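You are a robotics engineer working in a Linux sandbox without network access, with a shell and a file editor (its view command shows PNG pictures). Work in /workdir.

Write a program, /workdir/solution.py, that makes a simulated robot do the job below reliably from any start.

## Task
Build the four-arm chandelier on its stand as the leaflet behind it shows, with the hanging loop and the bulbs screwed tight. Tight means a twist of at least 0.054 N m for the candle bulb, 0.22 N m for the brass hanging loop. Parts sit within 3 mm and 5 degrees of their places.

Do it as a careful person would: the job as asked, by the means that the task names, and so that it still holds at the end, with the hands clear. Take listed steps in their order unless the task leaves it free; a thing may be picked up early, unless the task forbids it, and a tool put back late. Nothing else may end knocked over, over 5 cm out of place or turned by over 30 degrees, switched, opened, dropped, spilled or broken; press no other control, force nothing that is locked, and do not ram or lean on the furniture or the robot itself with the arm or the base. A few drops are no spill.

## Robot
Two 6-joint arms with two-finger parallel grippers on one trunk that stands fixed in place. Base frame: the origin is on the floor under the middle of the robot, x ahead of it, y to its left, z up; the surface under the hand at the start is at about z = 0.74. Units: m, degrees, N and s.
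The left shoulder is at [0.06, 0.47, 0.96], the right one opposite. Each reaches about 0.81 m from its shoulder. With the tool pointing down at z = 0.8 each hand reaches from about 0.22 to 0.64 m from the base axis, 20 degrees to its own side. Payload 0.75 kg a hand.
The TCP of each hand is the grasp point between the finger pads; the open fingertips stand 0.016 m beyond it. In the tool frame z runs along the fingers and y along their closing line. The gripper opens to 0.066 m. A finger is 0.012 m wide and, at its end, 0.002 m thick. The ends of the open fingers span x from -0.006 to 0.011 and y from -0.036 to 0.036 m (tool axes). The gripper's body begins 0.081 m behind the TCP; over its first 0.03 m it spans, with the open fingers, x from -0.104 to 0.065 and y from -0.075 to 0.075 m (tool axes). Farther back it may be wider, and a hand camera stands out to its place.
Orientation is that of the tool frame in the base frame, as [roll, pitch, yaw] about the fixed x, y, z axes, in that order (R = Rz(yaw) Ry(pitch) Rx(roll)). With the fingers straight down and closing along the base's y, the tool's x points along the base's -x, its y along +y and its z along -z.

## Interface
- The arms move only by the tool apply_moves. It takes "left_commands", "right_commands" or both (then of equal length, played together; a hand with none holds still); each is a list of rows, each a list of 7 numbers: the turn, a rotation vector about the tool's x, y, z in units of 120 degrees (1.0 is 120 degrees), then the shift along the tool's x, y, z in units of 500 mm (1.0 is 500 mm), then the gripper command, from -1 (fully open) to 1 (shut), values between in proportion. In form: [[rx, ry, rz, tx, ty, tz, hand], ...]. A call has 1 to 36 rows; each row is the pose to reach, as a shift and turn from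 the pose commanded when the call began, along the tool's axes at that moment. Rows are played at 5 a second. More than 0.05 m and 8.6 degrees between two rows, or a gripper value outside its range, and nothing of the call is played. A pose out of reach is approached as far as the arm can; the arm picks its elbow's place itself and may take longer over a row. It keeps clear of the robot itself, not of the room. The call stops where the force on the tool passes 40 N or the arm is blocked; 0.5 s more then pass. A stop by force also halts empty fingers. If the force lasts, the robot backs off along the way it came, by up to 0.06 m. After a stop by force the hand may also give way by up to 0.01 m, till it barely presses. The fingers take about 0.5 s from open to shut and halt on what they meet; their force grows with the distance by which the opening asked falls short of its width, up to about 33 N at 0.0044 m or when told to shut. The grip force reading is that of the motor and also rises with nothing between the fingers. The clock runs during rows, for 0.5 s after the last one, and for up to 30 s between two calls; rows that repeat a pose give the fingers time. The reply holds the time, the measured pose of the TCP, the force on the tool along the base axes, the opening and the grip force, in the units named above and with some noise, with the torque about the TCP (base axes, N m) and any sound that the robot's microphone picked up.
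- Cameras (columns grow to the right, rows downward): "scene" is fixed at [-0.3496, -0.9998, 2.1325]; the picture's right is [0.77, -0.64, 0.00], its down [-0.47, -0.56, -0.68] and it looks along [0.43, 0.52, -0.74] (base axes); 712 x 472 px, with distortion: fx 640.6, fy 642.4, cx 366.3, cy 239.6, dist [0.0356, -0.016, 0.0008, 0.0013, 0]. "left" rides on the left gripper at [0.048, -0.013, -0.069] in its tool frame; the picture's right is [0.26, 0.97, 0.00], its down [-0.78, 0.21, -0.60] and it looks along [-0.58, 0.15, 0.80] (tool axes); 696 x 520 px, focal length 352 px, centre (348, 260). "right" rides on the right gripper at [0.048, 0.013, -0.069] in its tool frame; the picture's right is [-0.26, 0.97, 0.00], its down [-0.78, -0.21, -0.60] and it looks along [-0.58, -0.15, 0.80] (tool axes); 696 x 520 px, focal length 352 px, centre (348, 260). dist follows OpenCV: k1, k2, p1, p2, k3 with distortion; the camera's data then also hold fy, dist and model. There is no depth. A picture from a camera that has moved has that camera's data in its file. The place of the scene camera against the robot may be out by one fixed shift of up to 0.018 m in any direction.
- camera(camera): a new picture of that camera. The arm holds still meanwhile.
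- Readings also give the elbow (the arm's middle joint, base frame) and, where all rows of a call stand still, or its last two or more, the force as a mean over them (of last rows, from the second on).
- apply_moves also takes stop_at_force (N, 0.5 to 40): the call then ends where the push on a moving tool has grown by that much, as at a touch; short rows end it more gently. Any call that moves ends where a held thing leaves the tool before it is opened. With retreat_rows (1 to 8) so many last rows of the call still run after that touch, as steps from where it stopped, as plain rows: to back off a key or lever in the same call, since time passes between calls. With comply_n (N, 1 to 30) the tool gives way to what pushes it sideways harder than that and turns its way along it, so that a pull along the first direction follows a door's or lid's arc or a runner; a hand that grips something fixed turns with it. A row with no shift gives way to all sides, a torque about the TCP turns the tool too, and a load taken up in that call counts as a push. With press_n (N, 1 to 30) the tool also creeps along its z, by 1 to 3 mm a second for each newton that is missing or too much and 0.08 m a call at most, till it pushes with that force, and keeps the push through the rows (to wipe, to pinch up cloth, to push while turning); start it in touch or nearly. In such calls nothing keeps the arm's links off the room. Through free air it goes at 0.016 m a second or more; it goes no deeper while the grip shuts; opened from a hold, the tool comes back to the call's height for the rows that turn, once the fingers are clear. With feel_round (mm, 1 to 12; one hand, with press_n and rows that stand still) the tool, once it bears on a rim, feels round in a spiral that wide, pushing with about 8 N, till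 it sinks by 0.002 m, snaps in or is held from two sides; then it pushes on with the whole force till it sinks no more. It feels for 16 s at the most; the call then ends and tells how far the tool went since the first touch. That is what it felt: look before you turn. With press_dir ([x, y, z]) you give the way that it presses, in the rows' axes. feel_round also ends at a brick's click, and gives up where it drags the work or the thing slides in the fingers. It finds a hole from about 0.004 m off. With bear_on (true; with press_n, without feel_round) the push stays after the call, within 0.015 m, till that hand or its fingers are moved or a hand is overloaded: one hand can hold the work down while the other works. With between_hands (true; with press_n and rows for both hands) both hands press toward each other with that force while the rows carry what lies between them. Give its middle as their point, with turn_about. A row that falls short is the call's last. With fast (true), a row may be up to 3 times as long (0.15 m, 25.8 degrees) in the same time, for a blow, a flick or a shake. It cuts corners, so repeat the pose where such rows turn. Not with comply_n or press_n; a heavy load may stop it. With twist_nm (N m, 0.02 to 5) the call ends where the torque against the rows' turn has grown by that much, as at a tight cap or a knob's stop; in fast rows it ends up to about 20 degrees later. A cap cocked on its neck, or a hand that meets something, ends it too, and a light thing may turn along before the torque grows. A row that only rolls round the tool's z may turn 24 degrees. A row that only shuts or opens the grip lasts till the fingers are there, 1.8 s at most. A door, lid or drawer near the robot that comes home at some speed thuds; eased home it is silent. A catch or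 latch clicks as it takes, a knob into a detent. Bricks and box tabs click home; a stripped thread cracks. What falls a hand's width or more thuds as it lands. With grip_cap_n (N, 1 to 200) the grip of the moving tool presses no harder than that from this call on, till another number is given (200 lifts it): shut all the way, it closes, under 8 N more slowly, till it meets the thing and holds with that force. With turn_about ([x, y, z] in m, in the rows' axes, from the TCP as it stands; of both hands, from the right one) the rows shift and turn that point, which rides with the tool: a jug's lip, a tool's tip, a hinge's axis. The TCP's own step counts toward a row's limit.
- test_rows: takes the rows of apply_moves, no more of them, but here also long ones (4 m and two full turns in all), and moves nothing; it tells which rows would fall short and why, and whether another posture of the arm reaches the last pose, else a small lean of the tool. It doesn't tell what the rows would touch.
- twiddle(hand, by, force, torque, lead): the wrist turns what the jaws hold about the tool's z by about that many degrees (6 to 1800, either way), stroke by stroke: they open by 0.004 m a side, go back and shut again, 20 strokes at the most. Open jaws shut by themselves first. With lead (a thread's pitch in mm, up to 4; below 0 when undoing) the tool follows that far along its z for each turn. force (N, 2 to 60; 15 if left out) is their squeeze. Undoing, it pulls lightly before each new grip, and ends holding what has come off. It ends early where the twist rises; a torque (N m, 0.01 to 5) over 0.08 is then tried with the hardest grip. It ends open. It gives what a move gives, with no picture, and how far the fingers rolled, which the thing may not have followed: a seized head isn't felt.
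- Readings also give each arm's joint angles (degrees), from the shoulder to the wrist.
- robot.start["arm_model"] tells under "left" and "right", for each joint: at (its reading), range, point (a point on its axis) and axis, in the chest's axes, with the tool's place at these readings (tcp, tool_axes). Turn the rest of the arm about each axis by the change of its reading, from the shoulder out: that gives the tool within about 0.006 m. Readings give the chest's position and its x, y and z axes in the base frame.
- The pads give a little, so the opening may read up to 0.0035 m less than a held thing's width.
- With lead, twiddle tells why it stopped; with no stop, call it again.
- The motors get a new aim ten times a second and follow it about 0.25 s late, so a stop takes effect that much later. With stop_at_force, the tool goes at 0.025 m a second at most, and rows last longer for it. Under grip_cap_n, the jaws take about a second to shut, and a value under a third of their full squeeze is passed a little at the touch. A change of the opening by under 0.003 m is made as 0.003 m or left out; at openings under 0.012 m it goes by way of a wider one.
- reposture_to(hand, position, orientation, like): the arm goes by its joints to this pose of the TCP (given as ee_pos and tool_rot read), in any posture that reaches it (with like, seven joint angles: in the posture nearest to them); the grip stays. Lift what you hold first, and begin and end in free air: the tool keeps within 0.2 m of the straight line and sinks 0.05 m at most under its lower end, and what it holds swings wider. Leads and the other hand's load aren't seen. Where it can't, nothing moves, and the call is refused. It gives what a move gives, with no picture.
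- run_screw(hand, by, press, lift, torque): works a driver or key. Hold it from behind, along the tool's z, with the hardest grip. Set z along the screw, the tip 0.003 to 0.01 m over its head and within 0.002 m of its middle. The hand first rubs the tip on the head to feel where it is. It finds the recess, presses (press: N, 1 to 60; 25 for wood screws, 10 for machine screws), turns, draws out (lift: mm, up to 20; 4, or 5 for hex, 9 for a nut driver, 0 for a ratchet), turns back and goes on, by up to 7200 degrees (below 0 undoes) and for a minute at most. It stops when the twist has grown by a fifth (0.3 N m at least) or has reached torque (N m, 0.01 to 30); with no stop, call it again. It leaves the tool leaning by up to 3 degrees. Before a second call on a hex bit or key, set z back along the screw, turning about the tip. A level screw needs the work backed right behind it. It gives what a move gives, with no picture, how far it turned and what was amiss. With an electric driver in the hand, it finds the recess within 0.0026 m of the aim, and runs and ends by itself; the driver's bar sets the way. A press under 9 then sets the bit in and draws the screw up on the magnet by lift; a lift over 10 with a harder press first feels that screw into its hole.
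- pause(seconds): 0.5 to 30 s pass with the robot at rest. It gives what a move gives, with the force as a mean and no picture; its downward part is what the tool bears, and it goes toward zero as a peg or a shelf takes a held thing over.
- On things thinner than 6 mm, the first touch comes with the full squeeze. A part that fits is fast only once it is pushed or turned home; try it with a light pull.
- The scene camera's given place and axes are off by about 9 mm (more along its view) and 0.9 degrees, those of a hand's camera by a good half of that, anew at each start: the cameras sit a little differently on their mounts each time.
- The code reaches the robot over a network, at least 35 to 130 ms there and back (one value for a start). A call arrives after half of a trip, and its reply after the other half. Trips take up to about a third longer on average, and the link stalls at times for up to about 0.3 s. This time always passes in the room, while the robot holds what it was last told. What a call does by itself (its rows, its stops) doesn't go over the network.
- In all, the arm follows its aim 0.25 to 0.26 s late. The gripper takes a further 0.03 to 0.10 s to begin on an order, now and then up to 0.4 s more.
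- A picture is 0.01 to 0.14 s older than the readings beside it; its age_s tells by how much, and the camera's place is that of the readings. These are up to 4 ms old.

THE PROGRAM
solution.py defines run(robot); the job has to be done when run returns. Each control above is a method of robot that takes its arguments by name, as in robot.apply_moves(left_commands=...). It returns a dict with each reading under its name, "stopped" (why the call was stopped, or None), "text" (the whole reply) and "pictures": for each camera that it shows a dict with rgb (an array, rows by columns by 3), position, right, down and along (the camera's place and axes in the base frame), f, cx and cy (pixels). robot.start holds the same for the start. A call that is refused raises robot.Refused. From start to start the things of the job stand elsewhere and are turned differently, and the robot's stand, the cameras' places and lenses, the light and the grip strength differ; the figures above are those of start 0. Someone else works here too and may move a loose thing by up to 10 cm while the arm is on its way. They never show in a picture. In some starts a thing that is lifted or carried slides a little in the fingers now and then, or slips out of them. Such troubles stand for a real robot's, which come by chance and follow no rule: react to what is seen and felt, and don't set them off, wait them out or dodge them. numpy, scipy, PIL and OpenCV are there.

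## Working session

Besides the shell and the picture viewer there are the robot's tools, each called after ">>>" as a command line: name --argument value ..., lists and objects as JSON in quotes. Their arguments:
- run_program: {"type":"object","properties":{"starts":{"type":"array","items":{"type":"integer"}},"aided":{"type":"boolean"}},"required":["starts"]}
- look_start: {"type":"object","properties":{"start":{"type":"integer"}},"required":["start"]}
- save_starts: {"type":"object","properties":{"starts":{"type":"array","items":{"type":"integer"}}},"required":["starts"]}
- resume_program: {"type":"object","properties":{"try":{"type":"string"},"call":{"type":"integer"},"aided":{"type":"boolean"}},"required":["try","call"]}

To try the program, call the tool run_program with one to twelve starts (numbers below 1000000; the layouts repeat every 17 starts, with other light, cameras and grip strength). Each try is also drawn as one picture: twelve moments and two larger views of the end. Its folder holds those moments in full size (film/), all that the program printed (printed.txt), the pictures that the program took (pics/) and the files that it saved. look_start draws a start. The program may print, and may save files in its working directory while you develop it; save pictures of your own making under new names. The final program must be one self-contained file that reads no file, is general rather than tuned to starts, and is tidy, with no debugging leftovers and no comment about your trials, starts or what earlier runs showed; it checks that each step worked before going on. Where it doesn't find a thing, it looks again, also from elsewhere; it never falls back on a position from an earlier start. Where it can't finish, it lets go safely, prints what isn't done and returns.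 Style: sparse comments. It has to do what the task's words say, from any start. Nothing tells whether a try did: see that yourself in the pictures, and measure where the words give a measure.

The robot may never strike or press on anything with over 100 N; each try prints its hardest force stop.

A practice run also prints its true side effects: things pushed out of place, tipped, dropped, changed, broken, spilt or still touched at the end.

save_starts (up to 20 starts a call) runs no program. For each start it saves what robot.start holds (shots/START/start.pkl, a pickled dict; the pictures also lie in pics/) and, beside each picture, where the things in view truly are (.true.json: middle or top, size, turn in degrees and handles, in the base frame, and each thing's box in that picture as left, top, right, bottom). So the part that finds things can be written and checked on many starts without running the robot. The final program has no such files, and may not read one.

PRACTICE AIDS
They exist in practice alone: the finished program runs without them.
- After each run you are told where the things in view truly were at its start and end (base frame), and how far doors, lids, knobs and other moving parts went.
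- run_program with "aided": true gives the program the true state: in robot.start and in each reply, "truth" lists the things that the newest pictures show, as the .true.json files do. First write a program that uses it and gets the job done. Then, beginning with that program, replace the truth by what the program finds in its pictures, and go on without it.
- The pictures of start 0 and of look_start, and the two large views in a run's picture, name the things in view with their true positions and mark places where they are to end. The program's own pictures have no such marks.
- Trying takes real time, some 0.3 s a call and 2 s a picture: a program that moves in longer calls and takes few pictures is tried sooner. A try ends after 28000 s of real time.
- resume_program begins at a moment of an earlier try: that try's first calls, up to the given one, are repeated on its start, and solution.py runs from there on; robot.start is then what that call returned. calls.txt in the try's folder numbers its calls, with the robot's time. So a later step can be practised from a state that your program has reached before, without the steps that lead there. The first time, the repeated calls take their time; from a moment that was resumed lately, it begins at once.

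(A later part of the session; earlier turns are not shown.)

```bash
cd /workdir; cat dev/s50_find.py dev/s60_hand.py
```

```text
# ---------------------------------------------------------------- finding things

WOOD, GREEN = np.array([0.13, 0.24]), np.array([-0.14, 0.04])


def tints(view):
    """Logarithms of red to green, green to blue, and of the brightness."""
    r, g, b = np.log(cv2.GaussianBlur(view.rgb, (0, 0), 1).astype(np.float32) + 8).transpose(2, 0, 1)
    return np.dstack([r - g, g - b, g])


def colour_cast(views):
    """The shift of tint that lays the commonest colours on those of the tray and the table."""
    pixels = np.vstack([tints(v)[::3, ::3].reshape(-1, 3) for v in views])
    counts = np.histogram2d(*pixels[pixels[:, 2] > 4.2, :2].T, 200, [(-0.5, 0.5)] * 2)[0]
    counts = ndimage.gaussian_filter(counts, 2)
    shifts = np.indices((49, 49)).reshape(2, -1).T - 24
    score = np.prod([counts[tuple((shifts + int(100) + (c * 200).astype(int)).T)] for c in (WOOD, GREEN)], axis=0)
    return shifts[score.argmax()] / 200


def near(tint, centre, widths):
    return np.exp(-0.5 * (((tint[..., :2] - centre) / widths) ** 2).sum(-1)).astype(np.float32)


def tray_hint(view, tray):
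    """Scores a guess by wood inside the tray's rim and the table's green outside."""
    tint = tints(view)[..., :2] - view.hand.cast
    wood = cv2.GaussianBlur(near(tint, WOOD, (0.04, 0.05)) - near(tint, GREEN, (0.05, 0.04)), (0, 0), 2)
    grid = np.mgrid[-0.19:0.2:0.02, -0.47:0.48:0.02, 0:1].reshape(3, -1).T
    depth = (tray.shape.high[:2] - np.abs(grid[:, :2])).min(1)
    X = apply(tray.pose(), grid[depth < 0.06])
    sign = np.sign(depth[depth < 0.06]).astype(np.float32)
    return lambda project: (lambda u: 2 * (view.sample(wood, u) * view.holds(u) * sign).mean(1))(project(X))


def ramp(x, low, high):
    return np.clip((x - low) / (high - low), 0, 1)


def paints(view):
    """For each paint, how much every second pixel looks like it."""
    tint = tints(view)[::2, ::2] - [*view.hand.cast, 0]
    red, yellow, light = tint.transpose(2, 0, 1)
    wood = near(tint, WOOD, (0.03, 0.04)) > 0.5
    light = light - (np.median(light[wood]) if wood.sum() > 500 else 5.1)
    white = ramp(-np.abs(red - 0.01), -0.08, -0.05) * ramp(-np.abs(yellow - 0.06), -0.18, -0.13) * ramp(light, -0.6, -0.3)
    glare = np.maximum(ramp(light, 0.25, 0.4), view.rgb[::2, ::2, 1] > 250)
    brass = np.maximum(ramp(yellow - 0.5 * red, 0.24, 0.36) * ramp(red, -0.1, -0.02), 0.8 * glare)
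    black = ramp(-light, 0.6, 0.9)
    paper = cv2.morphologyEx(1.0 * (np.abs(red) < 0.07) * (light > 0.12), cv2.MORPH_CLOSE, np.ones((9, 9)))
    ivory = ramp(-np.abs(red - 0.015), -0.1, -0.07) * ramp(-np.abs(yellow - 0.1), -0.22, -0.17)
    return {"white": white, "ivory": ivory, "paper": paper, "brass": brass, "arm": np.maximum(brass, black),
            "body": np.max([brass, black, ramp(red - 0.3 * yellow, 0.1, 0.15)], axis=0),
            "teal": ramp(-red, 0.25, 0.4) * ramp(-yellow, -0.2, -0.1),
            "amber": ramp(red, 0.2, 0.32) * ramp(yellow, 0.5, 0.8)}


def sphere(count):
    z = np.linspace(-1, 1, count + 2)[1:-1]
    angle = np.arange(count) * np.pi * (3 - 5 ** 0.5)
    return np.c_[np.cos(angle) * np.sqrt(1 - z * z), np.sin(angle) * np.sqrt(1 - z * z), z]


SIGHTS = sphere(160)


@lru_cache(None)
def stencil(kind, sight):
    """Edge points, their normals and points within the outline, as seen from one side."""
    shape, way = SHAPES[kind], SIGHTS[sight]
    eye, across = shape.middle + 0.3 * way, np.linalg.svd(way[None])[2][1:].T
    X, N = shape.contour(eye)
    keep = spaced(X @ across + 0.3, N @ across, shape.reach / 25)
    keep = keep[~hidden(X[keep], eye, [shape.distance])]
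    edges = farthest(np.c_[X[keep], N[keep] * 2 * MM], 80)
    skin = shape.skin[np.argsort(-shape.skin @ way)]
    skin = skin[spaced(skin @ across + 0.3, np.ones((len(skin), 2)), shape.reach / 20)]
    margin = cKDTree(X[keep] @ across).query(skin @ across)[0]
    return edges[:, :3], edges[:, 3:], farthest(skin[margin >= np.median(margin)], 24)


@lru_cache(None)
def rests(kind):
    """The ways in which a part can lie on level ground, standing first."""
    shape, rng, found = SHAPES[kind], np.random.default_rng(0), [ry(1.0 if kind == "arm" else 0)]
    arms = shape.hull - shape.skin.mean(0)
    for R in LYING[kind]:
        for size in np.geomspace(6, 0.3, 12):
            tries = Rotation.from_rotvec(rng.normal(size=(40, 3)) * [1, 1, 0] * size * DEG).as_matrix() @ R
            R = max([R, *tries], key=lambda R: (arms @ R[2]).min())
        found.append(R)
    return found


class Finder:
    """Looks for parts in a set of views whose cameras are known."""
    STEP = 5 * MM

    def __init__(self, world, views):
        self.world, self.views = world, views
        self.cameras = [world.tray.pose() @ v.over_tray for v in views]
        self.paints = [{name: (255 * p).astype(np.uint8) for name, p in paints(v).items()} for v in views]
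        self.free = [self.beside_fingers(v, c) for v, c in zip(views, self.cameras)]
        if world.leaflet is None:
            world.leaflet = self.leaflet()
        for k, free in enumerate(self.free):
            free[self.sheet(k, world.leaflet) > 0] = 0
        for thing in world.things(world.tray):
            self.cover(thing)

    @staticmethod
    def beside_fingers(view, camera):
        pixels = np.mgrid[:view.size[1]:4, :view.size[0]:4][::-1].transpose(1, 2, 0)
        rays = np.insert((pixels - view.centre) / view.f, 2, 1, axis=2)
        fingers = view.fingers()
        free = np.min([fingers(apply(camera, rays * depth)) for depth in np.arange(0.012, 0.11, 0.004)], axis=0) > MM
        return free.repeat(2, 0).repeat(2, 1).astype(np.uint8)

    def sheet(self, k, T):
        corners = LEAFLET.middle + LEAFLET.half * [[-1, -1, -1], [-1, 1, -1], [-1, 1, 1], [-1, -1, 1]]
        u, depth = self.views[k].project(self.cameras[k], apply(T, corners))
        mask = np.zeros_like(self.free[k])
        return cv2.fillPoly(mask, [(u * 8).astype(np.int32)], 255, cv2.LINE_AA, 4) if depth.min() > 0.02 else mask

    def leaflet(self):
        papers = [(p["paper"] / np.float32(128) - 1) * free for p, free in zip(self.paints, self.free)]

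        def standing(p):
            return self.world.tray.pose() @ pose((p[0], p[1], TABLE - TRAY), rz(p[2] * 100) @ ry(p[3] * 100))

        def cost(p):
            return -sum((self.sheet(k, standing(p)) * paper).sum() for k, paper in enumerate(papers))

        best = min(([0.23, y, 0, 0.25] for y in np.arange(-0.2, 0.2, 0.05)), key=cost)
        for _ in range(2):
            simplex = np.vstack([best, best + 0.03 * np.eye(4)])
            best = minimize(cost, best, method="Nelder-Mead", options={"initial_simplex": simplex, "maxfev": 150}).x
        return standing(best)

    def cover(self, thing):
        for view, camera, free in zip(self.views, self.cameras, self.free):
            u, depth = view.project(camera, apply(thing.pose(), thing.shape.skin))
            u, depth = u[view.holds(u, 0)], depth[view.holds(u, 0)]
            if len(u):
                mask = np.zeros_like(free)
                mask[tuple((u[:, ::-1] / 2).astype(int).T)] = 1
                size = int(min(2 * MM * view.f / np.median(depth), 15))
                free[cv2.morphologyEx(mask, cv2.MORPH_CLOSE, np.ones((size | 1,) * 2, np.uint8)) > 0] = 0

    def read(self, k, image, u):
        at = (np.clip(u, 0, self.views[k].size - 2) / 2 + 0.25).astype(int)
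        return image[at[..., 1], at[..., 0]] * self.views[k].holds(u)

    def painted(self, kind, X, size=3):
        """How well all views agree that the part's paint is at these points."""
        seen, total = 0, 0.2
        for k, view in enumerate(self.views):
            u = view.project(self.cameras[k], X)[0]
            free = self.read(k, self.free[k], u)
            paint = cv2.blur(cv2.dilate(self.paints[k][PAINT[kind]] * self.free[k], np.ones((size, size))), (size, size))
            seen, total = seen + free * self.read(k, paint, u) / 255, total + free
        return seen / total

    def likeness(self, kind, poses, blur=None):
        """Scores poses by paint, and by edges within blur of the outline's if that is given."""
        middles = poses[:, :3, :3] @ SHAPES[kind].middle + poses[:, :3, 3]
        sums = np.zeros((4, len(poses)))
        for k, (view, camera) in enumerate(zip(self.views, self.cameras)):
            u, depth = view.project(camera, middles)
            shown = np.flatnonzero(view.holds(u, -20) & (depth > 0.03))
            if not len(shown):
                continue
            T, weight = poses[shown], np.minimum(0.35 / depth[shown], 1.5) ** 2
            sights = (np.einsum("ni,nij->nj", camera[:3, 3] - middles[shown], T[:, :3, :3]) @ SIGHTS.T).argmax(1)
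            used, index = np.unique(sights, return_inverse=True)
            edges, normals, faces = (np.array(a) for a in zip(*[stencil(kind, s) for s in used]))
            turns = T[:, :3, :3].transpose(0, 2, 1)
            u = view.project(camera, faces[index] @ turns + T[:, None, :3, 3])[0]
            free = self.read(k, self.free[k], u)
            sums[:2, shown] += weight * np.mean([free * self.read(k, self.paints[k][PAINT[kind]], u) / 255, free], axis=2)
            if blur:
                u, depth = view.project(camera, edges[index] @ turns + T[:, None, :3, 3])
                gaps = view.gaps(u, normals[index] @ (turns @ camera[:3, :2]))
                free = self.read(k, self.free[k], u)
                close = np.exp(-0.5 * gaps ** 2 / (0.9 ** 2 + (blur * view.f / np.maximum(depth, 0.03)) ** 2))
                sums[2:, shown] += weight * np.mean([free * close, free], axis=2)
        paint, edges = sums[0::2] / (sums[1::2] + 0.15)
        return edges * ramp(paint, -0.2, 0.8) if blur else paint

    def grounded(self, kind, turns, points):
        """Poses with the part's core over these points and its lowest point on the tray or the table."""
        poses = np.tile(np.eye(4), (len(points), 1, 1))
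        poses[:, :3, :3], poses[:, :3, 3] = turns, points - turns @ (np.array(CORE[kind]) * MM)
        for T in np.array_split(poses, len(poses) // 2000 + 1):
            X = SHAPES[kind].hull @ T[:, :3, :3].transpose(0, 2, 1) + T[:, None, :3, 3]
            T[:, 2, 3] += (self.world.ground(X) - X[..., 2]).max(1)
        return poses

    def guesses(self, kind, rest, grid):
        core = rest[2] @ (np.array(CORE[kind]) * MM) - (SHAPES[kind].hull @ rest[2]).min()
        grid = grid + UP * (self.world.ground(grid) + core - grid[:, 2])[:, None]
        paint = self.painted(kind, grid)
        grid = grid[np.argsort(-paint)[:min((paint > 0.45).sum(), 1200)]]
        period = SYMMETRY.get(kind, 0) if abs(rest[2, 2]) > 0.99 else 180 if kind == "sleeve" else 360
        yaws = np.arange(0, max(period, 1), 7.5 if kind in ("arm", "body") else 15)
        inside, outward = self.world.tray_edge(grid)
        brink = np.abs(inside) < SHAPES[kind].reach
        poses = [np.zeros((0, 4, 4))]
        for tilt in (0,) if kind == "body" else (0, 11, 22, 33):
            chosen = brink | (tilt == 0)
            if chosen.any():
                tilts = Rotation.from_rotvec(np.cross(UP, outward[chosen]) * tilt * DEG).as_matrix()
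                for yaw in yaws:
                    T = self.grounded(kind, tilts @ rz(yaw) @ rest, grid[chosen])
                    poses.append(T[self.likeness(kind, T) > 0.5])
        return np.vstack(poses)

    def refined(self, kind, T):
        rng, middle = np.random.default_rng(0), SHAPES[kind].middle
        for size in (1, 0.6, 0.35):
            twists = rng.normal(size=(120, 6)) * spread((3, 3, 1), (3, 3, 6)) * size
            twists[0] = 0
            poses = np.tile(T, (120, 1, 1))
            poses[:, :3, :3] = Rotation.from_rotvec(twists[:, 3:]).as_matrix() @ T[:3, :3]
            poses[:, :3, 3] = apply(T, middle) + twists[:, :3] - poses[:, :3, :3] @ middle
            scores = self.likeness(kind, poses, 1.5 * MM * size)
            T = poses[scores.argmax()]
        return T

    def polished(self, kind, start):
        """The pose fitted to the edges in all views, and how well it fits."""
        T, prior = start, np.diag(spread(3, 4) ** -2)
        for widths in ((2.5, 2, 1.5), (1.5, 1.3)):
            outlines = [(Outline(v, SHAPES[kind], T, self.world.things(), c), c) for v, c in zip(self.views, self.cameras)]
            outlines = [(o, c) for o, c in outlines if len(o) >= 10]
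            for width in widths:
                H, b = prior, -prior @ twist_between(start, T)
                for outline, camera in outlines:
                    rows, offsets, weights = outline.measure(camera, T, width)
                    rows = rows @ about(T[:3, 3])
                    H, b = H + rows.T @ (rows * weights[:, None]), b + rows.T @ (weights * offsets)
                T = nudged(T, np.linalg.solve(H, b))
        support = sum(len(o) * o.support(c, T) for o, c in outlines) / (sum(len(o) for o, _ in outlines) + 10)
        if kind in ("pan", "plate"):
            bore = self.painted(kind, apply(T, Lathe.ring(12) * 7.6 * MM + UP * (11 if kind == "plate" else 1.5) * MM), 1)
            support += (bore.mean() - 0.6) * (0.25 if kind == "plate" else -0.25)
        return support * ramp(self.likeness(kind, T[None])[0], -0.2, 0.75), T

    def candidates(self, kind, attitudes, grid, count):
        found = []
        for rest in rests(kind)[attitudes]:
            poses = self.guesses(kind, rest, grid)
            scores = np.concatenate([self.likeness(kind, T, 2.2 * MM) for T in np.array_split(poses, len(poses) // 2000 + 1)])
            middles = poses[:, :3, :3] @ SHAPES[kind].middle + poses[:, :3, 3]
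            for _ in range(count):
                if scores.max(initial=0) > 0.3:
                    best = scores.argmax()
                    score, T = self.polished(kind, self.refined(kind, poses[best]))
                    found.append((score - 0.04 * (rest is not rests(kind)[0]), T, kind))
                    scores[norm(middles - middles[best]) < min(0.8 * SHAPES[kind].reach, 0.025)] = 0
        return found

    def vacant(self, kind, T):
        X = apply(T, SHAPES[kind].skin[::3])
        return all(np.mean(placed(t.shape, t.pose())(X) < 1.5 * MM) < 0.2 for t in self.world.things(self.world.tray))

    def stand(self, thing, T):
        """Takes a found pose over; what is nearly upright on the ground stands on it."""
        ground = self.world.ground(T[:3, 3])
        if lean(T) < 5 and abs(T[2, 3] - ground) < 3 * MM and thing.kind != "arm":
            loose = 0.1 if thing.kind == "body" else 1
            thing.put(pose((*T[:2, 3], ground), rz(heading(T[:, 0]))), spread((1.5, 1.5, 0.6 * loose), (loose, loose, 2)))
        else:
            X = apply(T, thing.shape.hull)
            sunk = (self.world.ground(X) - X[:, 2]).max()
            thing.put(shifted(T, UP * sunk * (abs(sunk) < 4 * MM)), spread((1.5, 1.5, 1), 2))

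    def find(self, things, grid):
        """Gives the best fitting poses over the grid to those of the things that have none."""
        for group in (("body",), ("baluster", "bead"), ("plate", "pan"), ("arm",), ("bulb", "sleeve"), ("loop",)):
            pool = []
            for attitudes, enough in ((slice(1), 0.62), (slice(1, None), 0.45), (slice(None), 0.42)):
                missing = [t for t in things if t.kind in group and not t.known]
                for kind, count in Counter(t.kind for t in missing).items():
                    pool += self.candidates(kind, attitudes, grid, count + 3)
                if DEBUG and missing: print('  ',group,enough,[(k[:3],round(float(s),2),round(lean(T)),*(T[:2,3]*1000).astype(int).tolist()) for s,T,k in sorted(pool,key=lambda e:-e[0]) if s>.3])
                for score, T, kind in sorted(pool, key=lambda entry: -entry[0]):
                    thing = next((t for t in missing if t.kind == kind and not t.known), None)
                    if thing and score > enough and self.vacant(kind, T):
                        self.stand(thing, T)
                        thing.score=score
                        self.cover(thing)


# ---------------------------------------------------------------- moving a hand

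class Trouble(Exception):
    """A step did not go as it should."""


def floats(values):
    return np.asarray(values, float).tolist()


def gripper_balls():
    """Balls (x, y, z, radius) round the shut gripper, and the side to which each goes as it opens."""
    balls = []
    for back, count in ((1, 4), (4.5, 4), (9, 4), (15, 3), (23, 3), (34, 3), (48, 3), (65, 3), (84, 3)):
        half, margin = min(1.3 + 0.41 * back, 24) / 2, 0.4 + 0.04 * back
        front = min(8.3 + 0.21 * back + 0.5 * max(back - 35, 0), 30)
        for x, side in product(np.linspace(half - min(1.5 + 0.33 * back, 26), front - half, count), (1, -1)):
            balls.append((x, side * (half + margin - 0.4), 16 - back, half + margin, side))
    balls += [(x, y, -98, 20, 0) for x in (-10, 10) for y in range(-63, 64, 21)]
    balls += [(55, y, -80, 30, 0) for y in (-15, 15)] + [(x, 0, -130, 34, 0) for x in (-80, -40)]
    balls += [(0, 0, z, 46, 0) for z in (-135, -168, -200)]
    balls = np.array(balls)
    return balls[:, :3] * MM, balls[:, 3] * MM, balls[:, 4]


BALLS, RADII, SIDES = gripper_balls()


def opened(width):
    return BALLS + np.multiply.outer(width, np.outer(SIDES, [0, 0.5, 0]))


def gripper_distance(X, width):
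    bulk = (norm(X - centre) - radius for centre, radius in zip(BALLS[SIDES == 0], RADII[SIDES == 0]))
    return reduce(np.minimum, bulk, np.maximum(finger_distance(X, width), -0.1 - X[..., 2]))


class Hand(Limb):
    """Friction holds a joint until its command leads by lead[0] (going down in angle) or lead[1] (going up)."""
    GIVE = np.array([0.05, 0.08, 0.15, 0.2, 0.2, 0.2])
    LEARN = np.array([0.5, 0.8, 0.5, 0.3, 0.4, 0.3])

    def __init__(self, robot, belief, side):
        super().__init__(belief, side)
        self.robot, self.asked, self.cast = robot, OPEN, np.zeros(2)
        self.load, self.load_width, self.partner = None, 0.0, None
        self.lead = np.array([[-0.13, -2.25, -0.75, -0.05, -0.15, -0.1], [0.13, -0.15, -0.1, 0.05, 0.15, 0.1]])
        self.take(robot.start)
        self.command, self.exact = forward(side, self.q + self.lead.mean(0)), False

    def take(self, reply):
        R = Rotation.from_euler("xyz", reply[self.side + "_tool_rot"], degrees=True).as_matrix()
        self.q = inverse(self.side, pose(reply[self.side + "_ee_pos"], R))
        self.width, self.text = reply[self.side + "_width"], reply["text"]
        self.twist = np.dot(reply[self.side + "_wrist_torque"], R[:, 2])
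        return reply

    def anchor(self):
        """Makes the commanded pose known again; for free air."""
        q = self.q + self.lead.mean(0)
        T = forward(self.side, q)
        angles = Rotation.from_matrix(T[:3, :3]).as_euler("xyz", degrees=True)
        try:
            self.take(self.robot.reposture_to(hand=self.side, position=floats(T[:3, 3]), orientation=floats(angles),
                                              like=floats(np.insert(q, 2, 0))))
        except self.robot.Refused:
            return
        self.command, self.exact = T, True

    def play(self, poses, **options):
        """Commands a series of poses; False if the robot stopped before their end."""
        steps = []
        for last, T in zip([self.command] + poses, poses):
            span = twist_between(last, T)
            rolls = np.allclose(last[:3, 2:], T[:3, 2:])
            count = int(max(norm(span[:3]) / 0.048, norm(span[3:]) / DEG / (23.5 if rolls else 8.3))) + 1
            steps += [nudged(last, span * (k + 1) / count) for k in range(count)]
        while steps:
            rows = [floats([*turn_vector(T[:3, :3]) / DEG / 120, *T[:3, 3] / 0.5, 1 - 2 * self.asked / OPEN])
                    for T in inv(self.command) @ steps[:36]]
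            reply = self.take(self.robot.apply_moves(**{self.side + "_commands": rows}, **options))
            self.command, steps = steps[:36][-1], steps[36:]
            if reply["stopped"] or "as far as the arm can" in reply["text"]:
                offset = 0 if "now the measured one" in reply["text"] else self.lead.mean(0)
                self.command, self.exact = forward(self.side, self.q + offset), False
                return False
        return True

    def follow(self, path, learn=True, **options):
        """Runs through joint angles so that the joints, not their commands, arrive."""
        way, commands = np.zeros(6), []
        for previous, q in zip([self.q, *path], path):
            way = np.clip(way + (q - previous) / self.GIVE, -1, 1)
            commands.append(q + self.lead.mean(0) + way * (self.lead[1] - self.lead[0]) / 2)
        done = self.play([forward(self.side, q) for q in commands + commands[-1:]], **options)
        if done and learn:
            miss = np.clip(path[-1] - self.q, -0.4, 0.4)
            self.lead += miss * np.array([1 - way, 1 + way]).clip(0.5, 2) / 2 * self.LEARN
        return done

    def slide(self, T, step=0.008, **options):
        start = self.pose()
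        span = twist_between(start, T)
        count = int(max(norm(span[:3]) / step, norm(span[3:]) / DEG / 4)) + 1
        return self.follow([self.joints_for(nudged(start, span * (k + 1) / count)) for k in range(count)], **options)

    def settle(self, T, tolerance, step=0.008):
        for _ in range(4):
            if not self.slide(T, step):
                raise Trouble("the hand was stopped")
            miss = twist_between(self.pose(), T)[:3]
            if norm(miss * [1, 1, 0.5]) < tolerance:
                break
        return norm(miss)

    def roll(self, angle, step=23.0, **options):
        """Turns the last joint alone."""
        count, command = int(abs(angle) / step) + 1, self.command
        before = self.q[5]
        done = self.play([command @ pose(R=rz(angle * (k + 1) / count)) for k in range(count)], **options)
        if not done and "now the measured one" not in self.text:
            self.command = command @ pose(R=rz(MIRROR[self.side] * (self.q[5] - before)))
        return done

    def jaws(self, width, **options):
        self.asked = float(np.clip(width, 0, OPEN))
        self.play([self.command] * 2, **options)

    def look(self):
        return View(self, self.robot.camera(camera=self.side)["pictures"][self.side])

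    def balls(self, q, width, load=None):
        """Centres and radii of balls round the gripper, the forearm and a load."""
        T, joint = self.pose(q), elbow(self.side, q)[..., None, :]
        X = apply(T, opened(width))
        forearm = joint + (X[..., -1:, :] - joint) * np.linspace(0.2, 0.8, 4)[:, None]
        studs = apply(T, apply(load.value, load.shape.studs) if load else np.zeros((0, 3)))
        return np.concatenate([X, forearm, studs], -2), np.r_[RADII, [0.046] * 4, [2 * MM] * studs.shape[-2]]
```

```bash
cd /workdir; cat dev/s70_plan.py
```

```text
# ---------------------------------------------------------------- planning

SPARE, LIFT, HOVER = 10 * MM, 28 * MM, 20 * MM
SOCKET = np.array([91.1 * MM, 0, 0])
SCREWS = {"loop": 1.5 * MM, "bulb": 2.8 * MM}
# The point gripped, the turns about z and tilts of the tool, how far beyond the TCP the point lies, and the width.
SITES = {
    "body": [((0, 0, 104), (0,), range(-60, 61, 15), 8, 9.8)],
    "arm": [((91.1, 0, 62), (60, 90, 120, 240, 270, 300), range(-90, 91, 15), 4, 18.4),
            ((7, 0, 38), (0, 180), range(-90, 91, 15), 7, 7.6), ((20, 0, 48), (0, 180), range(-90, 91, 15), 5, 7.6),
            ((0, 0, 12), (90, 270), (-105, -90, -75, 75, 90, 105), 11, 18)],
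    "plate": [((0, 0, 6.4), (0,), range(-45, 46, 15), 11, 52.8), ((0, 0, 3), (0,), range(135, 226, 15), 11, 52.8)],
    "baluster": [((0, 0, 20), (0,), range(-165, 181, 15), 4, 45.8)],
    "bead": [((0, 0, 15), (0,), range(-90, 91, 15), 6, 33.7)],
    "loop": [((0, 0, 40), (0,), range(-60, 61, 15), 3, 7.2), ((0, 0, 32.3), (90,), range(-105, 106, 15), 11, 36.8),
             ((0, 0, 7), (0, 45, 90, 135), range(-90, 91, 15), 10, 26.2)],
    "pan": [((0, 0, 9), (0,), range(-60, 61, 15), 10, 54), ((0, 0, 8.5), (0,), range(135, 226, 15), 11, 54)],
    "sleeve": [((0, 0, 27), (0,), range(-90, 91, 15), 7, 27.1), ((0, 0, 19), (0,), (-75, -60, -45, 45, 60, 75), 10, 27.1),
               ((0, 0, 35), (0,), range(-75, 76, 15), 10, 27.1)],
    "bulb": [((0, 0, 53), (0,), range(-105, 106, 15), 3, 35.6)],
}


@lru_cache(None)
def grips(kind):
    """Poses of the tool in the part's frame, and the part's width at each."""
    holds, widths = [], []
    for point, yaws, tilts, depth, width in SITES[kind]:
        for yaw, tilt in product(yaws, tilts):
            higher = 2.2 * abs(np.sin(2 * tilt * DEG)) * np.sign(90 - tilt) * (kind in ("plate", "pan"))
            aside = 0 if kind in SCREWS and tilt == 0 else 3.2
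            holds.append(pose((point + UP * higher) * MM, rz(yaw) @ ry(tilt) @ DOWN) @ pose((-aside * MM, 0, -depth * MM)))
            widths.append(width * MM)
    return np.array(holds), np.array(widths)


@lru_cache(None)
def twins(kind):
    """The turns that leave a part as it was."""
    turns = pose(R=rz(np.arange(0, 360, {"arm": 360, "loop": 180}.get(kind, 15))))
    if kind in ("sleeve", "bead"):
        return np.vstack([turns, turns @ pose(UP * SHAPES[kind].high[2], DOWN)])
    return turns


def levelled(kind, T):
    """A round part's pose, turned about its axis till its y is level."""
    return T if kind in ("arm", "loop") else T @ pose(R=rz(heading(T[2, :2])))


def unease(kind, holds):
    """How ill holds suit the fitting of a part."""
    tilt = lean(holds @ pose(R=DOWN))
    if kind in ("sleeve", "bead"):
        tilt = np.minimum(tilt, 180 - tilt)
    tip = apply(holds, np.array([[0, 0, 6 * MM]]))[:, 0]
    if kind == "arm":
        across = np.abs(holds[:, 1, 1])
        return np.where((norm(tip[:, :2] - SOCKET[:2]) < 0.012) & (tilt < 50), (tilt / 30) ** 2 + 2 * across ** 2, np.inf)
    if kind in SCREWS:
        flat = kind == "bulb" or (np.abs(holds[:, 1, 1]) > 0.9) & (tip[:, 2] > 0.025)
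        return np.where((tilt < 20) & flat, (tilt / 10) ** 2, np.inf)
    return np.where(tilt < 95, (tilt / 45) ** 2, np.inf)


def backed(T, distance):
    return T @ pose((0, 0, -distance))


def spun(T, point, angle):
    """T turned about the upright through a point."""
    return pose(point) @ pose(R=rz(angle)) @ pose(-point) @ T


class Place:
    """Where a part comes to rest in the frame of a thing, and how far above that its guide begins."""

    def __init__(self, parent, T, entry=0.0, final=False):
        self.parent, self.T, self.entry, self.final = parent, T, entry, final

    def pose(self):
        return self.parent.pose() @ self.T


class Room:
    """What a hand has to keep clear of. It may come close to the ground and to the snug things."""

    def __init__(self, world, hand, without=(), snug=None, ghosts=(), partner=False):
        self.hand, self.items, self.floor = hand, [], snug is not None
        for thing in world.things(hand.load, *without):
            self.add(thing.shape.solids, thing.pose(), self.floor and (thing in snug or thing is world.tray))
        for kind, T in ghosts:
            self.add(SHAPES[kind].solids, T)
        if world.leaflet is not None:
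            self.add([LEAFLET], world.leaflet)
        if partner:
            other = hand.partner
            X, radii = other.balls(other.q, other.width)
            back, width, arm = inv(other.pose()), other.width, X[-4:]
            self.items.append((lambda Y: np.minimum(gripper_distance(apply(back, Y), width),
                                                    norm(Y[:, None] - arm).min(1) - 0.05) - 4 * MM,
                               X.min(0) - 0.05, X.max(0) + 0.05, False))

    def add(self, solids, T, snug=False):
        for solid in solids:
            if not getattr(solid, "flat", False):
                corners = apply(T, solid.corners)
                self.items.append((placed(solid, T), corners.min(0), corners.max(0), snug))

    def gap(self, X, radii):
        """For each set of balls, the least distance to anything, up to 25 mm."""
        shape, radii = X.shape[:-1], np.broadcast_to(radii, X.shape[:-1]).ravel()
        X = X.reshape(-1, 3)
        low, high = (np.ascontiguousarray(X.T) + sign * (radii + 0.025) for sign in (-1, 1))
        gaps = np.minimum(X[:, 2] - radii - TABLE, 0.025)
        if self.floor:
            gaps[gaps > 0] = 0.025
        for distance, a, b, snug in self.items:
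            k = np.flatnonzero((high[1] > a[1]) & (low[1] < b[1]) & (low[2] < b[2]) & (high[0] > a[0]) & (low[0] < b[0]))
            if len(k):
                d = distance(X[k]) - radii[k]
                gaps[k] = np.minimum(gaps[k], np.where(snug & (d > 0), 1, d))
        return gaps.reshape(shape).min(-1)

    def effort(self, stages, width, cost=0.0, collide=True):
        """Adds to cost how awkward and how tight it is to take the tool through the stages."""
        joints = [self.hand.joints_for(T) for T in stages]
        cost = cost + np.max([strain(q) for q in joints], axis=0)
        width, tight = np.broadcast_to(np.minimum(width, OPEN), cost.shape), np.zeros(cost.shape)
        for q in joints if collide else []:
            left = np.isfinite(cost + tight)
            for k in np.array_split(np.flatnonzero(left), left.sum() // 600 + 1):
                gap = self.gap(*self.hand.balls(q.reshape(-1, 6)[k], width.ravel()[k]))
                tight.flat[k] = np.maximum(tight.flat[k], np.where(gap > 0, 2 * (1 - ramp(gap, 0, 0.012)) ** 2, np.inf))
        return cost + tight

    def takes(self, kind, holds, widths, T, collide=True):
        """Costs and poses of the tool for picking a part up, by hold and by twin."""
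        G = T[..., None, None, :, :] @ twins(kind) @ holds[:, None]
        slope = lean(G @ pose(R=DOWN))
        cost = np.where(slope < 80, (slope / 60) ** 2, np.inf) + 3 * G[..., 2, 1] ** 2
        stages = [G, backed(G, 0.022), backed(G, 0.045), shifted(G, UP * LIFT)]
        return self.effort(stages, widths[:, None] + SPARE, cost, collide), G

    def puts(self, kind, holds, widths, places, collide=True):
        """Costs of putting a part down by hold and by way, and the ways as (place, twin, drop)."""
        turns = twins("pan" if kind == "loop" and lean(places[0].T) < 5 else kind)
        falls = kind not in ("arm", *SCREWS)
        ways = [(place, turn, drop) for place in places for turn in turns
                for drop in ((0, 0.012, 0.024) if falls and place.entry > 0.03 else (0,))]
        rests = {place: place.pose() for place in places}
        T = np.array([shifted(rests[place] @ turn, UP * drop) for place, turn, drop in ways])
        rise, drops = np.array([(place.entry + HOVER - drop, drop) for place, _, drop in ways]).T
        P = T @ holds[:, None]
        stages = [P, backed(P, 0.025), shifted(P, UP * rise[:, None] / 2), shifted(P, UP * rise[:, None])]
        cost = 30 * drops + np.where(lean(P @ pose(R=DOWN)) < 95, 0, np.inf)
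        if places[0].final:
            cost = cost + unease(kind, holds)[:, None]
            if kind in SCREWS:
                stages += [spun(P, T[:, :3, 3], -angle) for angle in range(30, 241, 30)]
        return self.effort(stages, widths[:, None] + SPARE, cost, collide), ways

    def route(self, goal):
        """Joint angles along a curve to the goal that keeps its distance from everything."""
        hand, rng, t = self.hand, np.random.default_rng(0), np.linspace(0, 1, 41)[:, None]
        start, width, best = hand.q, hand.width if hand.load else max(hand.width, hand.asked), (np.inf, None)
        straight = start + (goal - start) * t * t * (3 - 2 * t)
        low, high = np.minimum(JOINTS[0], start), np.maximum(JOINTS[1], start)
        for size in (0, 6, 12, 20, 30, 42, 20, 30):
            bends = rng.normal(size=(2, 14 if size else 1, 1, 6)) * [0.45, 0.45, 0.6, 0.4, 0.5, 0.4] + [0, -1, 0.5, 0, 0.4, 0]
            paths = np.clip(straight + size * 3 * t * (1 - t) * ((1 - t) * bends[0] + t * bends[1]), low, high)
            X, radii = hand.balls(paths, width, hand.load)
            gaps = self.gap(X, radii)
            gone = np.cumsum(norm(np.diff(X, axis=1, prepend=X[:, :1]))[..., :8].mean(-1), axis=1)
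            wanted = np.minimum(gaps[:, :1] - MM + 0.15 * gone, gaps[:, -1:] - MM + 0.15 * (gone[:, -1:] - gone))
            short = (np.minimum(wanted, 0.02) - gaps).max(1).clip(0)
            touches = gaps.min(1) < np.minimum(gaps[:, [0, -1]].min(1), 4 * MM) - MM
            cost = np.where(touches, np.inf, gone[:, -1] + 60 * short)
            best = min(best, (cost.min(), paths[cost.argmin()]), key=lambda entry: entry[0])
            if np.isfinite(cost.min()) and short[cost.argmin()] == 0:
                break
        if best[1] is None:
            raise Trouble("there is no free way")
        return paced(hand, best[1])


def paced(hand, path):
    """The path in rows that start and end gently."""
    T = hand.pose(path)
    turns = norm(turn_vector(T[1:, :3, :3] @ T[:-1, :3, :3].swapaxes(1, 2))) / DEG
    rows = np.max([norm(np.diff(T[:, :3, 3], axis=0)) / (0.03 if hand.load else 0.04), turns / 7.5,
                   np.abs(np.diff(path, axis=0)).max(1) / 8], axis=0)
    marks = np.r_[0, np.cumsum(rows + 1e-6)]
    count = int(marks[-1]) + 3
    paces = np.minimum(np.minimum(np.arange(1, count + 1), np.arange(count, 0, -1)) / 2.5, 1)
    return np.transpose([np.interp(np.cumsum(paces) / paces.sum() * marks[-1], marks, q) for q in path.T])


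def passes(kind, holds, widths, wanted):
    """Costs of taking a part out of the other hand by its hold, by grip and by twin, and the grips."""
    takers, spans = grips(kind)
    G = twins(kind) @ takers[:, None]
    costs = np.full((len(holds), *G.shape[:2]), np.inf)
    k = np.flatnonzero(np.isfinite(wanted))
    X = np.concatenate([apply(backed(G[k], back), opened(np.minimum(spans[k, None] + SPARE, OPEN))) for back in (0, 0.025)], -2)
    for cost, hold, width in zip(costs, holds, widths):
        gap = (gripper_distance(apply(inv(hold), X), width + SPARE) - np.tile(RADII, 2)).min(-1)
        cost[k] = wanted[k, None] + np.where(gap > 4 * MM, 3 * (1 - ramp(gap, 0, 0.03)) ** 2, np.inf)
    return costs, G
```

```bash
cd /workdir; cat dev/s80_job.py
```

```text
# ---------------------------------------------------------------- the job

# In the leaflet's order: where a part rests in the frame of the body or an arm, and the height of its guide's top.
SEATS = {"arm": ((29, 0, 64.4), 87.3), "plate": ((0, 0, 87.7), 193), "baluster": ((0, 0, 99.7), 193),
         "bead": ((0, 0, 151.7), 193), "loop": ((0, 0, 189.4), 193), "pan": ((91.1, 0, 38.4), 83.4),
         "sleeve": ((91.1, 0, 41.3), 83.4), "bulb": ((91.1, 0, 70.9), 83.4)}
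THREAD = 7.8 * MM
# The rise of the twist that ends a stroke, and the reading at which a part is tight beyond the wrist's friction.
TWISTS = {"loop": (0.12, 0.42), "bulb": (0.06, 0.17)}
# Places of the tool with their yaw and tilt, from which the whole tray and the table round it are seen.
SURVEY = {"left": [((0.42, 0.40, 1.04), -80, -5), ((0.30, 0.30, 1.05), 0, -5), ((0.46, 0.30, 1.04), 10, 0),
                   ((0.36, 0.12, 1.03), 60, -10), ((0.42, 0.10, 1.02), -20, 10), ((0.30, 0.05, 1.04), -10, -5)],
          "right": [((0.42, -0.50, 1.04), 80, -8), ((0.30, -0.42, 1.05), -5, -5), ((0.48, -0.40, 1.04), 0, 0),
                    ((0.40, -0.22, 1.03), -65, -10), ((0.45, -0.16, 1.02), 20, 12), ((0.30, -0.13, 1.05), 10, -5)]}


def note(*words):
    pass


def upright(side, points):
    """Poses of the tool that point straight down and face away from the shoulder."""
    return pose(points, rz(heading(points - SHOULDER[side])) @ DOWN)


def grid(low, high, step=5 * MM):
    return np.mgrid[low[0]:high[0]:step, low[1]:high[1]:step, 0:1].reshape(3, -1).T


class Eyes:
    """Moves the hands through free air and keeps the world up to date."""

    def __init__(self, robot):
        self.world = World()
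        self.body, self.tray = self.world.body, self.world.tray
        self.left, self.right = self.hands = [Hand(robot, self.world.belief, side) for side in SHOULDER]
        self.left.partner, self.right.partner = self.right, self.left
        self.rng = np.random.default_rng(0)
        self.home = {h: upright(h.side, np.array([0.25, -0.42 * MIRROR[h.side], 1.06])) for h in self.hands}

    def room(self, hand, **options):
        return Room(self.world, hand, **options)

    def travel(self, hand, T):
        if not hand.partner.load and T is not self.home[hand]:
            self.park(hand.partner)
        if not hand.exact:
            hand.anchor()
        done = hand.follow(self.room(hand, partner=True).route(hand.joints_for(T)))
        self.feel(hand)
        if not done:
            raise Trouble("the hand was stopped on its way")

    def park(self, hand):
        if norm(twist_between(hand.pose(), self.home[hand])[:3]) > 0.05:
            self.travel(hand, self.home[hand])

    def withdraw(self, hand):
        """Backs out of a tight place along the freest straight line."""
        T = hand.pose()
        inward = unit((SHOULDER[hand.side] - T[:3, 3]) * [1, 1, 0])
        ways = unit(np.array([-T[:3, 2], UP - T[:3, 2], UP, inward / 2 - T[:3, 2], inward + UP, inward, -T[:3, 0], T[:3, 0]]))
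        steps = np.vstack([ways * length for length in (0.05, 0.03, 0.012)])
        q = hand.joints_for(shifted(T, steps[:, None] * np.linspace(0.1, 1, 8)[:, None]))
        gaps = self.room(hand, partner=True).gap(*hand.balls(q, hand.width, hand.load))
        cost = ((1 - gaps / 0.008).clip(0) ** 2).max(1) - 15 * gaps[:, -1] + np.arange(len(steps)) * 0.04
        hand.slide(shifted(T, steps[(cost + np.minimum(strain(q).max(1) / 5, 9)).argmin()]), 0.015, learn=False)

    def feel(self, hand):
        if hand.load and hand.width < hand.load_width - 4 * MM:
            part, hand.load = hand.load, None
            part.lose()
            hand.jaws(min(hand.load_width + SPARE, OPEN))
            raise Trouble(f"the {part.kind} slipped out of the fingers")

    def look(self, hand):
        return self.world.absorb(hand.look())

    def viewpoints(self, point, distances=(0.25, 0.33)):
        """Hands and poses from which a point is seen, each from another side."""
        turns = (rz(np.arange(0, 360, 20))[:, None] @ ry(np.arange(-30, 16, 15)) @ DOWN).reshape(-1, 3, 3)
        options, costs, sights = [], [], []
        for hand, distance in product(self.hands, distances):
            if not hand.load:
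                sight = turns @ unit(np.array([-0.42, -0.11 * MIRROR[hand.side], 0.9]))
                T = pose(point - sight * distance - turns @ hand.mount[:3, 3], turns)
                room = self.room(hand, partner=bool(hand.partner.load))
                blocked = room.gap(point - sight[:, None] * np.linspace(0.06, distance, 20)[:, None], 0.0) < 0.01
                costs.append(room.effort([T], OPEN, blocked + 3 * distance + 2 * norm(T[:, :3, 3] - hand.pose()[:3, 3])))
                options += [(hand, t) for t in T]
                sights.append(sight)
        costs, sights = np.concatenate(costs), np.vstack(sights)
        costs += self.rng.random(len(costs)) * 0.3
        while np.isfinite(costs.min()):
            best = costs.argmin()
            yield options[best]
            costs += 3 * ramp(sights @ sights[best], 0.8, 1)

    def view_from(self, hand, T):
        hand.asked = OPEN
        self.travel(hand, T)
        return hand.look()

    def find(self, views, points):
        for view in views:
            self.world.absorb(view)
        Finder(self.world, views).find(self.world.parts, points)
        for view in views:
            self.world.absorb(view)

    def survey(self, jitter=0.0):
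        views = {hand: [] for hand in self.hands}
        for hand in self.hands:
            for point, yaw, tilt in SURVEY[hand.side]:
                stray = self.rng.normal(size=3) * jitter
                T = pose(point + stray * [0.03, 0.03, 0], rz(yaw + 25 * stray[2]) @ ry(-tilt) @ DOWN)
                if not hand.load and self.room(hand).effort([T[None]], OPEN)[0] < 4:
                    views[hand].append(self.view_from(hand, T))
        ordered = [view for pair in zip_longest(*views.values()) for view in pair if view]
        if not self.tray.known:
            self.tray.put(pose((0.48, -0.07, TRAY)), spread((50, 40, 0.01), (0.001, 0.001, 1.5)))
            for hand in self.hands:
                hand.cast = colour_cast(views[hand])
            for view in ordered:
                self.world.absorb(view, tray_hint(view, self.tray))
        self.find(ordered, apply(self.tray.pose(), grid((-0.21, -0.56), (0.29, 0.5))))

    def seek(self, kinds):
        """Looks for the parts of these kinds that are not known: round their last places, then everywhere."""
        def missing():
            return [part for part in self.world.parts if not part.known and part.kind in kinds]

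        for part in missing():
            for reach in (0.12, 0.2):
                if not part.known and part.last is not None:
                    point = part.last * [1, 1, 0] + UP * (TRAY + 0.02)
                    views = [self.view_from(*option) for option in islice(self.viewpoints(point), 3)]
                    self.find(views, point + grid((-reach, -reach), (reach, reach)))
            part.confirmed = part.known
        for _ in range(2):
            if missing():
                self.survey(1.0)


class Handling(Eyes):
    """Takes parts and puts them down, watching each step."""

    def grasp(self, hand, part, G, width):
        hold, giver = inv(part.pose()) @ G, part.parent if part.parent in self.hands else None
        hand.asked = min(width + SPARE, OPEN)
        self.travel(hand, backed(G, 0.045))
        part.loosen(spread(1, 1.5) if giver else spread((1.5, 1.5, 0), (0, 0, 2)))
        support = self.look(hand).get(part, 0)
        note("grasp", part.kind, "support", support, "moved", twist_between(G, part.pose() @ hold))
        if giver:
            self.feel(giver)
        elif support < (0.25 if part.confirmed else 0.42):
            part.lose()
            raise Trouble(f"the {part.kind} is not where it was")
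        G = part.pose() @ hold
        if norm(twist_between(hand.pose(), backed(G, 0.045))[:3]) > 4 * MM:
            hand.settle(backed(G, 0.03), 2 * MM)
        miss = hand.settle(G, 0.8 * MM, 0.012)
        if miss < 5 * MM:
            hand.jaws(0, grip_cap_n=15 if part.kind == "bulb" else 200)
        note("shut", miss, "width", hand.width, "for", width)
        if miss >= 5 * MM or not -4.5 * MM < hand.width - width < 2 * MM:
            hand.jaws(min(width + SPARE, OPEN))
            self.withdraw(hand)
            if not giver:
                part.lose()
            raise Trouble(f"the {part.kind} was not gripped well")
        lag = (inv(hand.pose()) @ G)[:3, 3] * [1, 0, 1]
        part.put(shifted(inv(hold), lag), spread(0.1, 0.1), hand)
        part.loosen(spread((1, 0.25, 1), (0.7, 1.5, 1.5)), np.zeros(3))
        hand.load, hand.load_width, part.confirmed = part, hand.width, False
        if giver:
            self.let_go(giver)
            self.park(giver)

    def pick(self, hand, part, G, width):
        from_ground = part.parent not in self.hands
        self.grasp(hand, part, G, width)
        if from_ground:
            hand.slide(shifted(hand.pose(), UP * LIFT), 0.007)
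        self.watch(hand)

    def watch(self, hand):
        """Finds how the load lies in the fingers, also after it has slid."""
        self.feel(hand)
        part = hand.load
        before = part.value
        part.loosen(spread((0.4, 0.05, 0.4), (0.2, 0.8, 0.6)), np.zeros(3))
        support = self.look(hand)
        if support.get(part, 0) < 0.4:
            note("watch: poor", support.get(part, 0))
            part.value = before
            part.loosen(spread((3, 0.3, 4), (1, 10, 5)), np.zeros(3))
            support = self.look(hand)
        note("watch", part.kind, support.get(part, 0), twist_between(before, part.value))
        return support

    def let_go(self, hand):
        hand.load, hand.asked = None, min(hand.load_width + SPARE + 2 * MM, OPEN)
        hand.follow([hand.q] * 3, learn=False)
        self.withdraw(hand)

    def put(self, hand, place, twin, drop):
        part = hand.load

        def tool(height, aside=(0, 0)):
            return place.pose() @ pose((*aside, height)) @ twin @ inv(part.value)

        def height():
            return (inv(place.pose()) @ part.pose() @ inv(twin))[2, 3]

        self.travel(hand, tool(place.entry + HOVER))
        support = self.watch(hand)
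        if place.parent is not self.tray and support.get(self.body, 1) < 0.25:
            self.body.lose()
            raise Trouble("the body is not where it was")
        probe = max(place.entry - 0.012, -0.005)
        for attempt in range(6 if place.entry else 0):
            hand.settle(tool(place.entry + 5 * MM), 1.5 * MM)
            self.watch(hand)
            aside = (rz(attempt * 100) @ [1.2 * MM * (attempt > 1), 0, 0])[:2]
            miss = hand.settle(tool(place.entry + 2.5 * MM, aside), 0.4 * MM)
            hand.slide(tool(probe, aside), 3.5 * MM, learn=False)
            self.feel(hand)
            note("probe", part.kind, attempt, "miss", miss, "depth", place.entry - height())
            if height() < place.entry - min(5 * MM, place.entry / 2):
                break
            hand.slide(shifted(hand.pose(), UP * 0.012), learn=False)
            part.loosen(spread((1, 0.3, 1.5), (0.7, 3, 2)), np.zeros(3))
            place.parent.loosen(spread(0.4, 0.2) * (place.parent is not self.tray))
        else:
            if place.entry:
                hand.slide(tool(place.entry + HOVER), learn=False)
                raise Trouble(f"the {part.kind} does not go on")
        if drop - 3 * MM < probe or not place.entry:
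            hand.slide(tool(drop - 3 * MM), 7 * MM, learn=False)
            self.feel(hand)
        note("down", part.kind, "height", height(), "drop", drop)
        if place.final and part.kind in SCREWS:
            self.screw(hand, place)
        sunk = THREAD if place.final and part.kind in SCREWS else 0
        rest = place.T @ pose(-UP * sunk) @ (inv(place.pose()) @ pose(R=rz(heading(part.pose()[:, 0]))) * [1, 1, 1, 0]
                                              + np.diag([0, 0, 0, 1]) if sunk else twin)
        part.put(rest, spread((0.5, 0.5, 1 + drop / MM / 6), (1, 1, 2)) * (1 if place.entry else 2), place.parent)
        self.let_go(hand)
        return self.rests(hand, part, rest)

    def rests(self, hand, part, rest):
        """Whether a part that was let go is seen where it should be; if not, it counts as lost."""
        views = self.viewpoints(part.middle(), (0.16, 0.22))
        for attempt in range(3):
            if attempt:
                part.put(rest, spread((1.5, 1.5, 4), (4, 4, 3)), part.parent)
            support = self.world.absorb(self.view_from(*next(views))) if attempt else self.look(hand)
            miss = norm(apply(part.value, part.shape.middle) - apply(rest, part.shape.middle))
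            note("rests", part.kind, attempt, support.get(part, 0), twist_between(rest, part.value))
            if support.get(part, 0) > 0.35 and miss < 3 * MM and lean(inv(rest) @ part.value) < 5:
                return True
        part.lose()
        return False

    def screw(self, hand, place):
        """Turns the load tight: a first stroke about the thread's axis, then strokes of the wrist alone."""
        part = hand.load
        rise, tight = TWISTS[part.kind]
        grip = {"grip_cap_n": 15 if part.kind == "bulb" else 200}
        angles = np.arange(8, 310, 8)
        sinking = -UP * (2 * MM + angles[:, None] / 360 * SCREWS[part.kind])
        path = hand.joints_for(shifted(spun(hand.pose(), place.pose()[:3, 3], -angles), sinking))
        path = path[np.cumsum(np.isinf(strain(path))) == 0]
        hand.follow(path, learn=False)
        self.feel(hand)
        turned, wide = 8.0 * len(path), max(hand.load_width + 0.016, 0.05)
        hand.jaws(wide)
        level = grips(part.kind)[0][unease(part.kind, grips(part.kind)[0]).argmin()][2, 3] - THREAD / 2
        axis = pose(place.pose()[:3, 3], rz(heading(-hand.pose()[:, 0]))) @ pose(UP * level, DOWN)
        hand.settle(axis, 0.7 * MM)
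        for stroke in range(18):
            roll = MIRROR[hand.side] * hand.q[5]
            back = 180 * ((roll + 165) // 180) if part.kind == "loop" else roll + 155
            hand.roll(-back)
            hand.jaws(0, **grip)
            if abs(hand.width - hand.load_width) > 4 * MM:
                note("regrip width", hand.width)
                break
            start = hand.q[5]
            free = hand.roll(158 - roll + back, 20 if turned < THREAD / SCREWS[part.kind] * 360 - 600 else 10, twist_nm=rise)
            turned += abs(hand.q[5] - start)
            note("stroke", stroke, "turned", turned, "twist", hand.twist, "free", free, "z", hand.pose()[2, 3])
            readings = [hand.twist]
            while (not free or readings[-1] > 0.7 * tight) and abs(hand.q[5]) < 165 and len(readings) < 9:
                hand.roll(5 if part.kind == "loop" else 8)
                readings.append(hand.twist)
                note("  step", hand.twist, hand.width, hand.pose()[2, 3])
                if np.mean(readings[-2:]) > tight:
                    return
            hand.jaws(wide)
        part.attach(None)
        part.lose()
        self.let_go(hand)
        raise Trouble(f"the {part.kind} does not get tight")
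```

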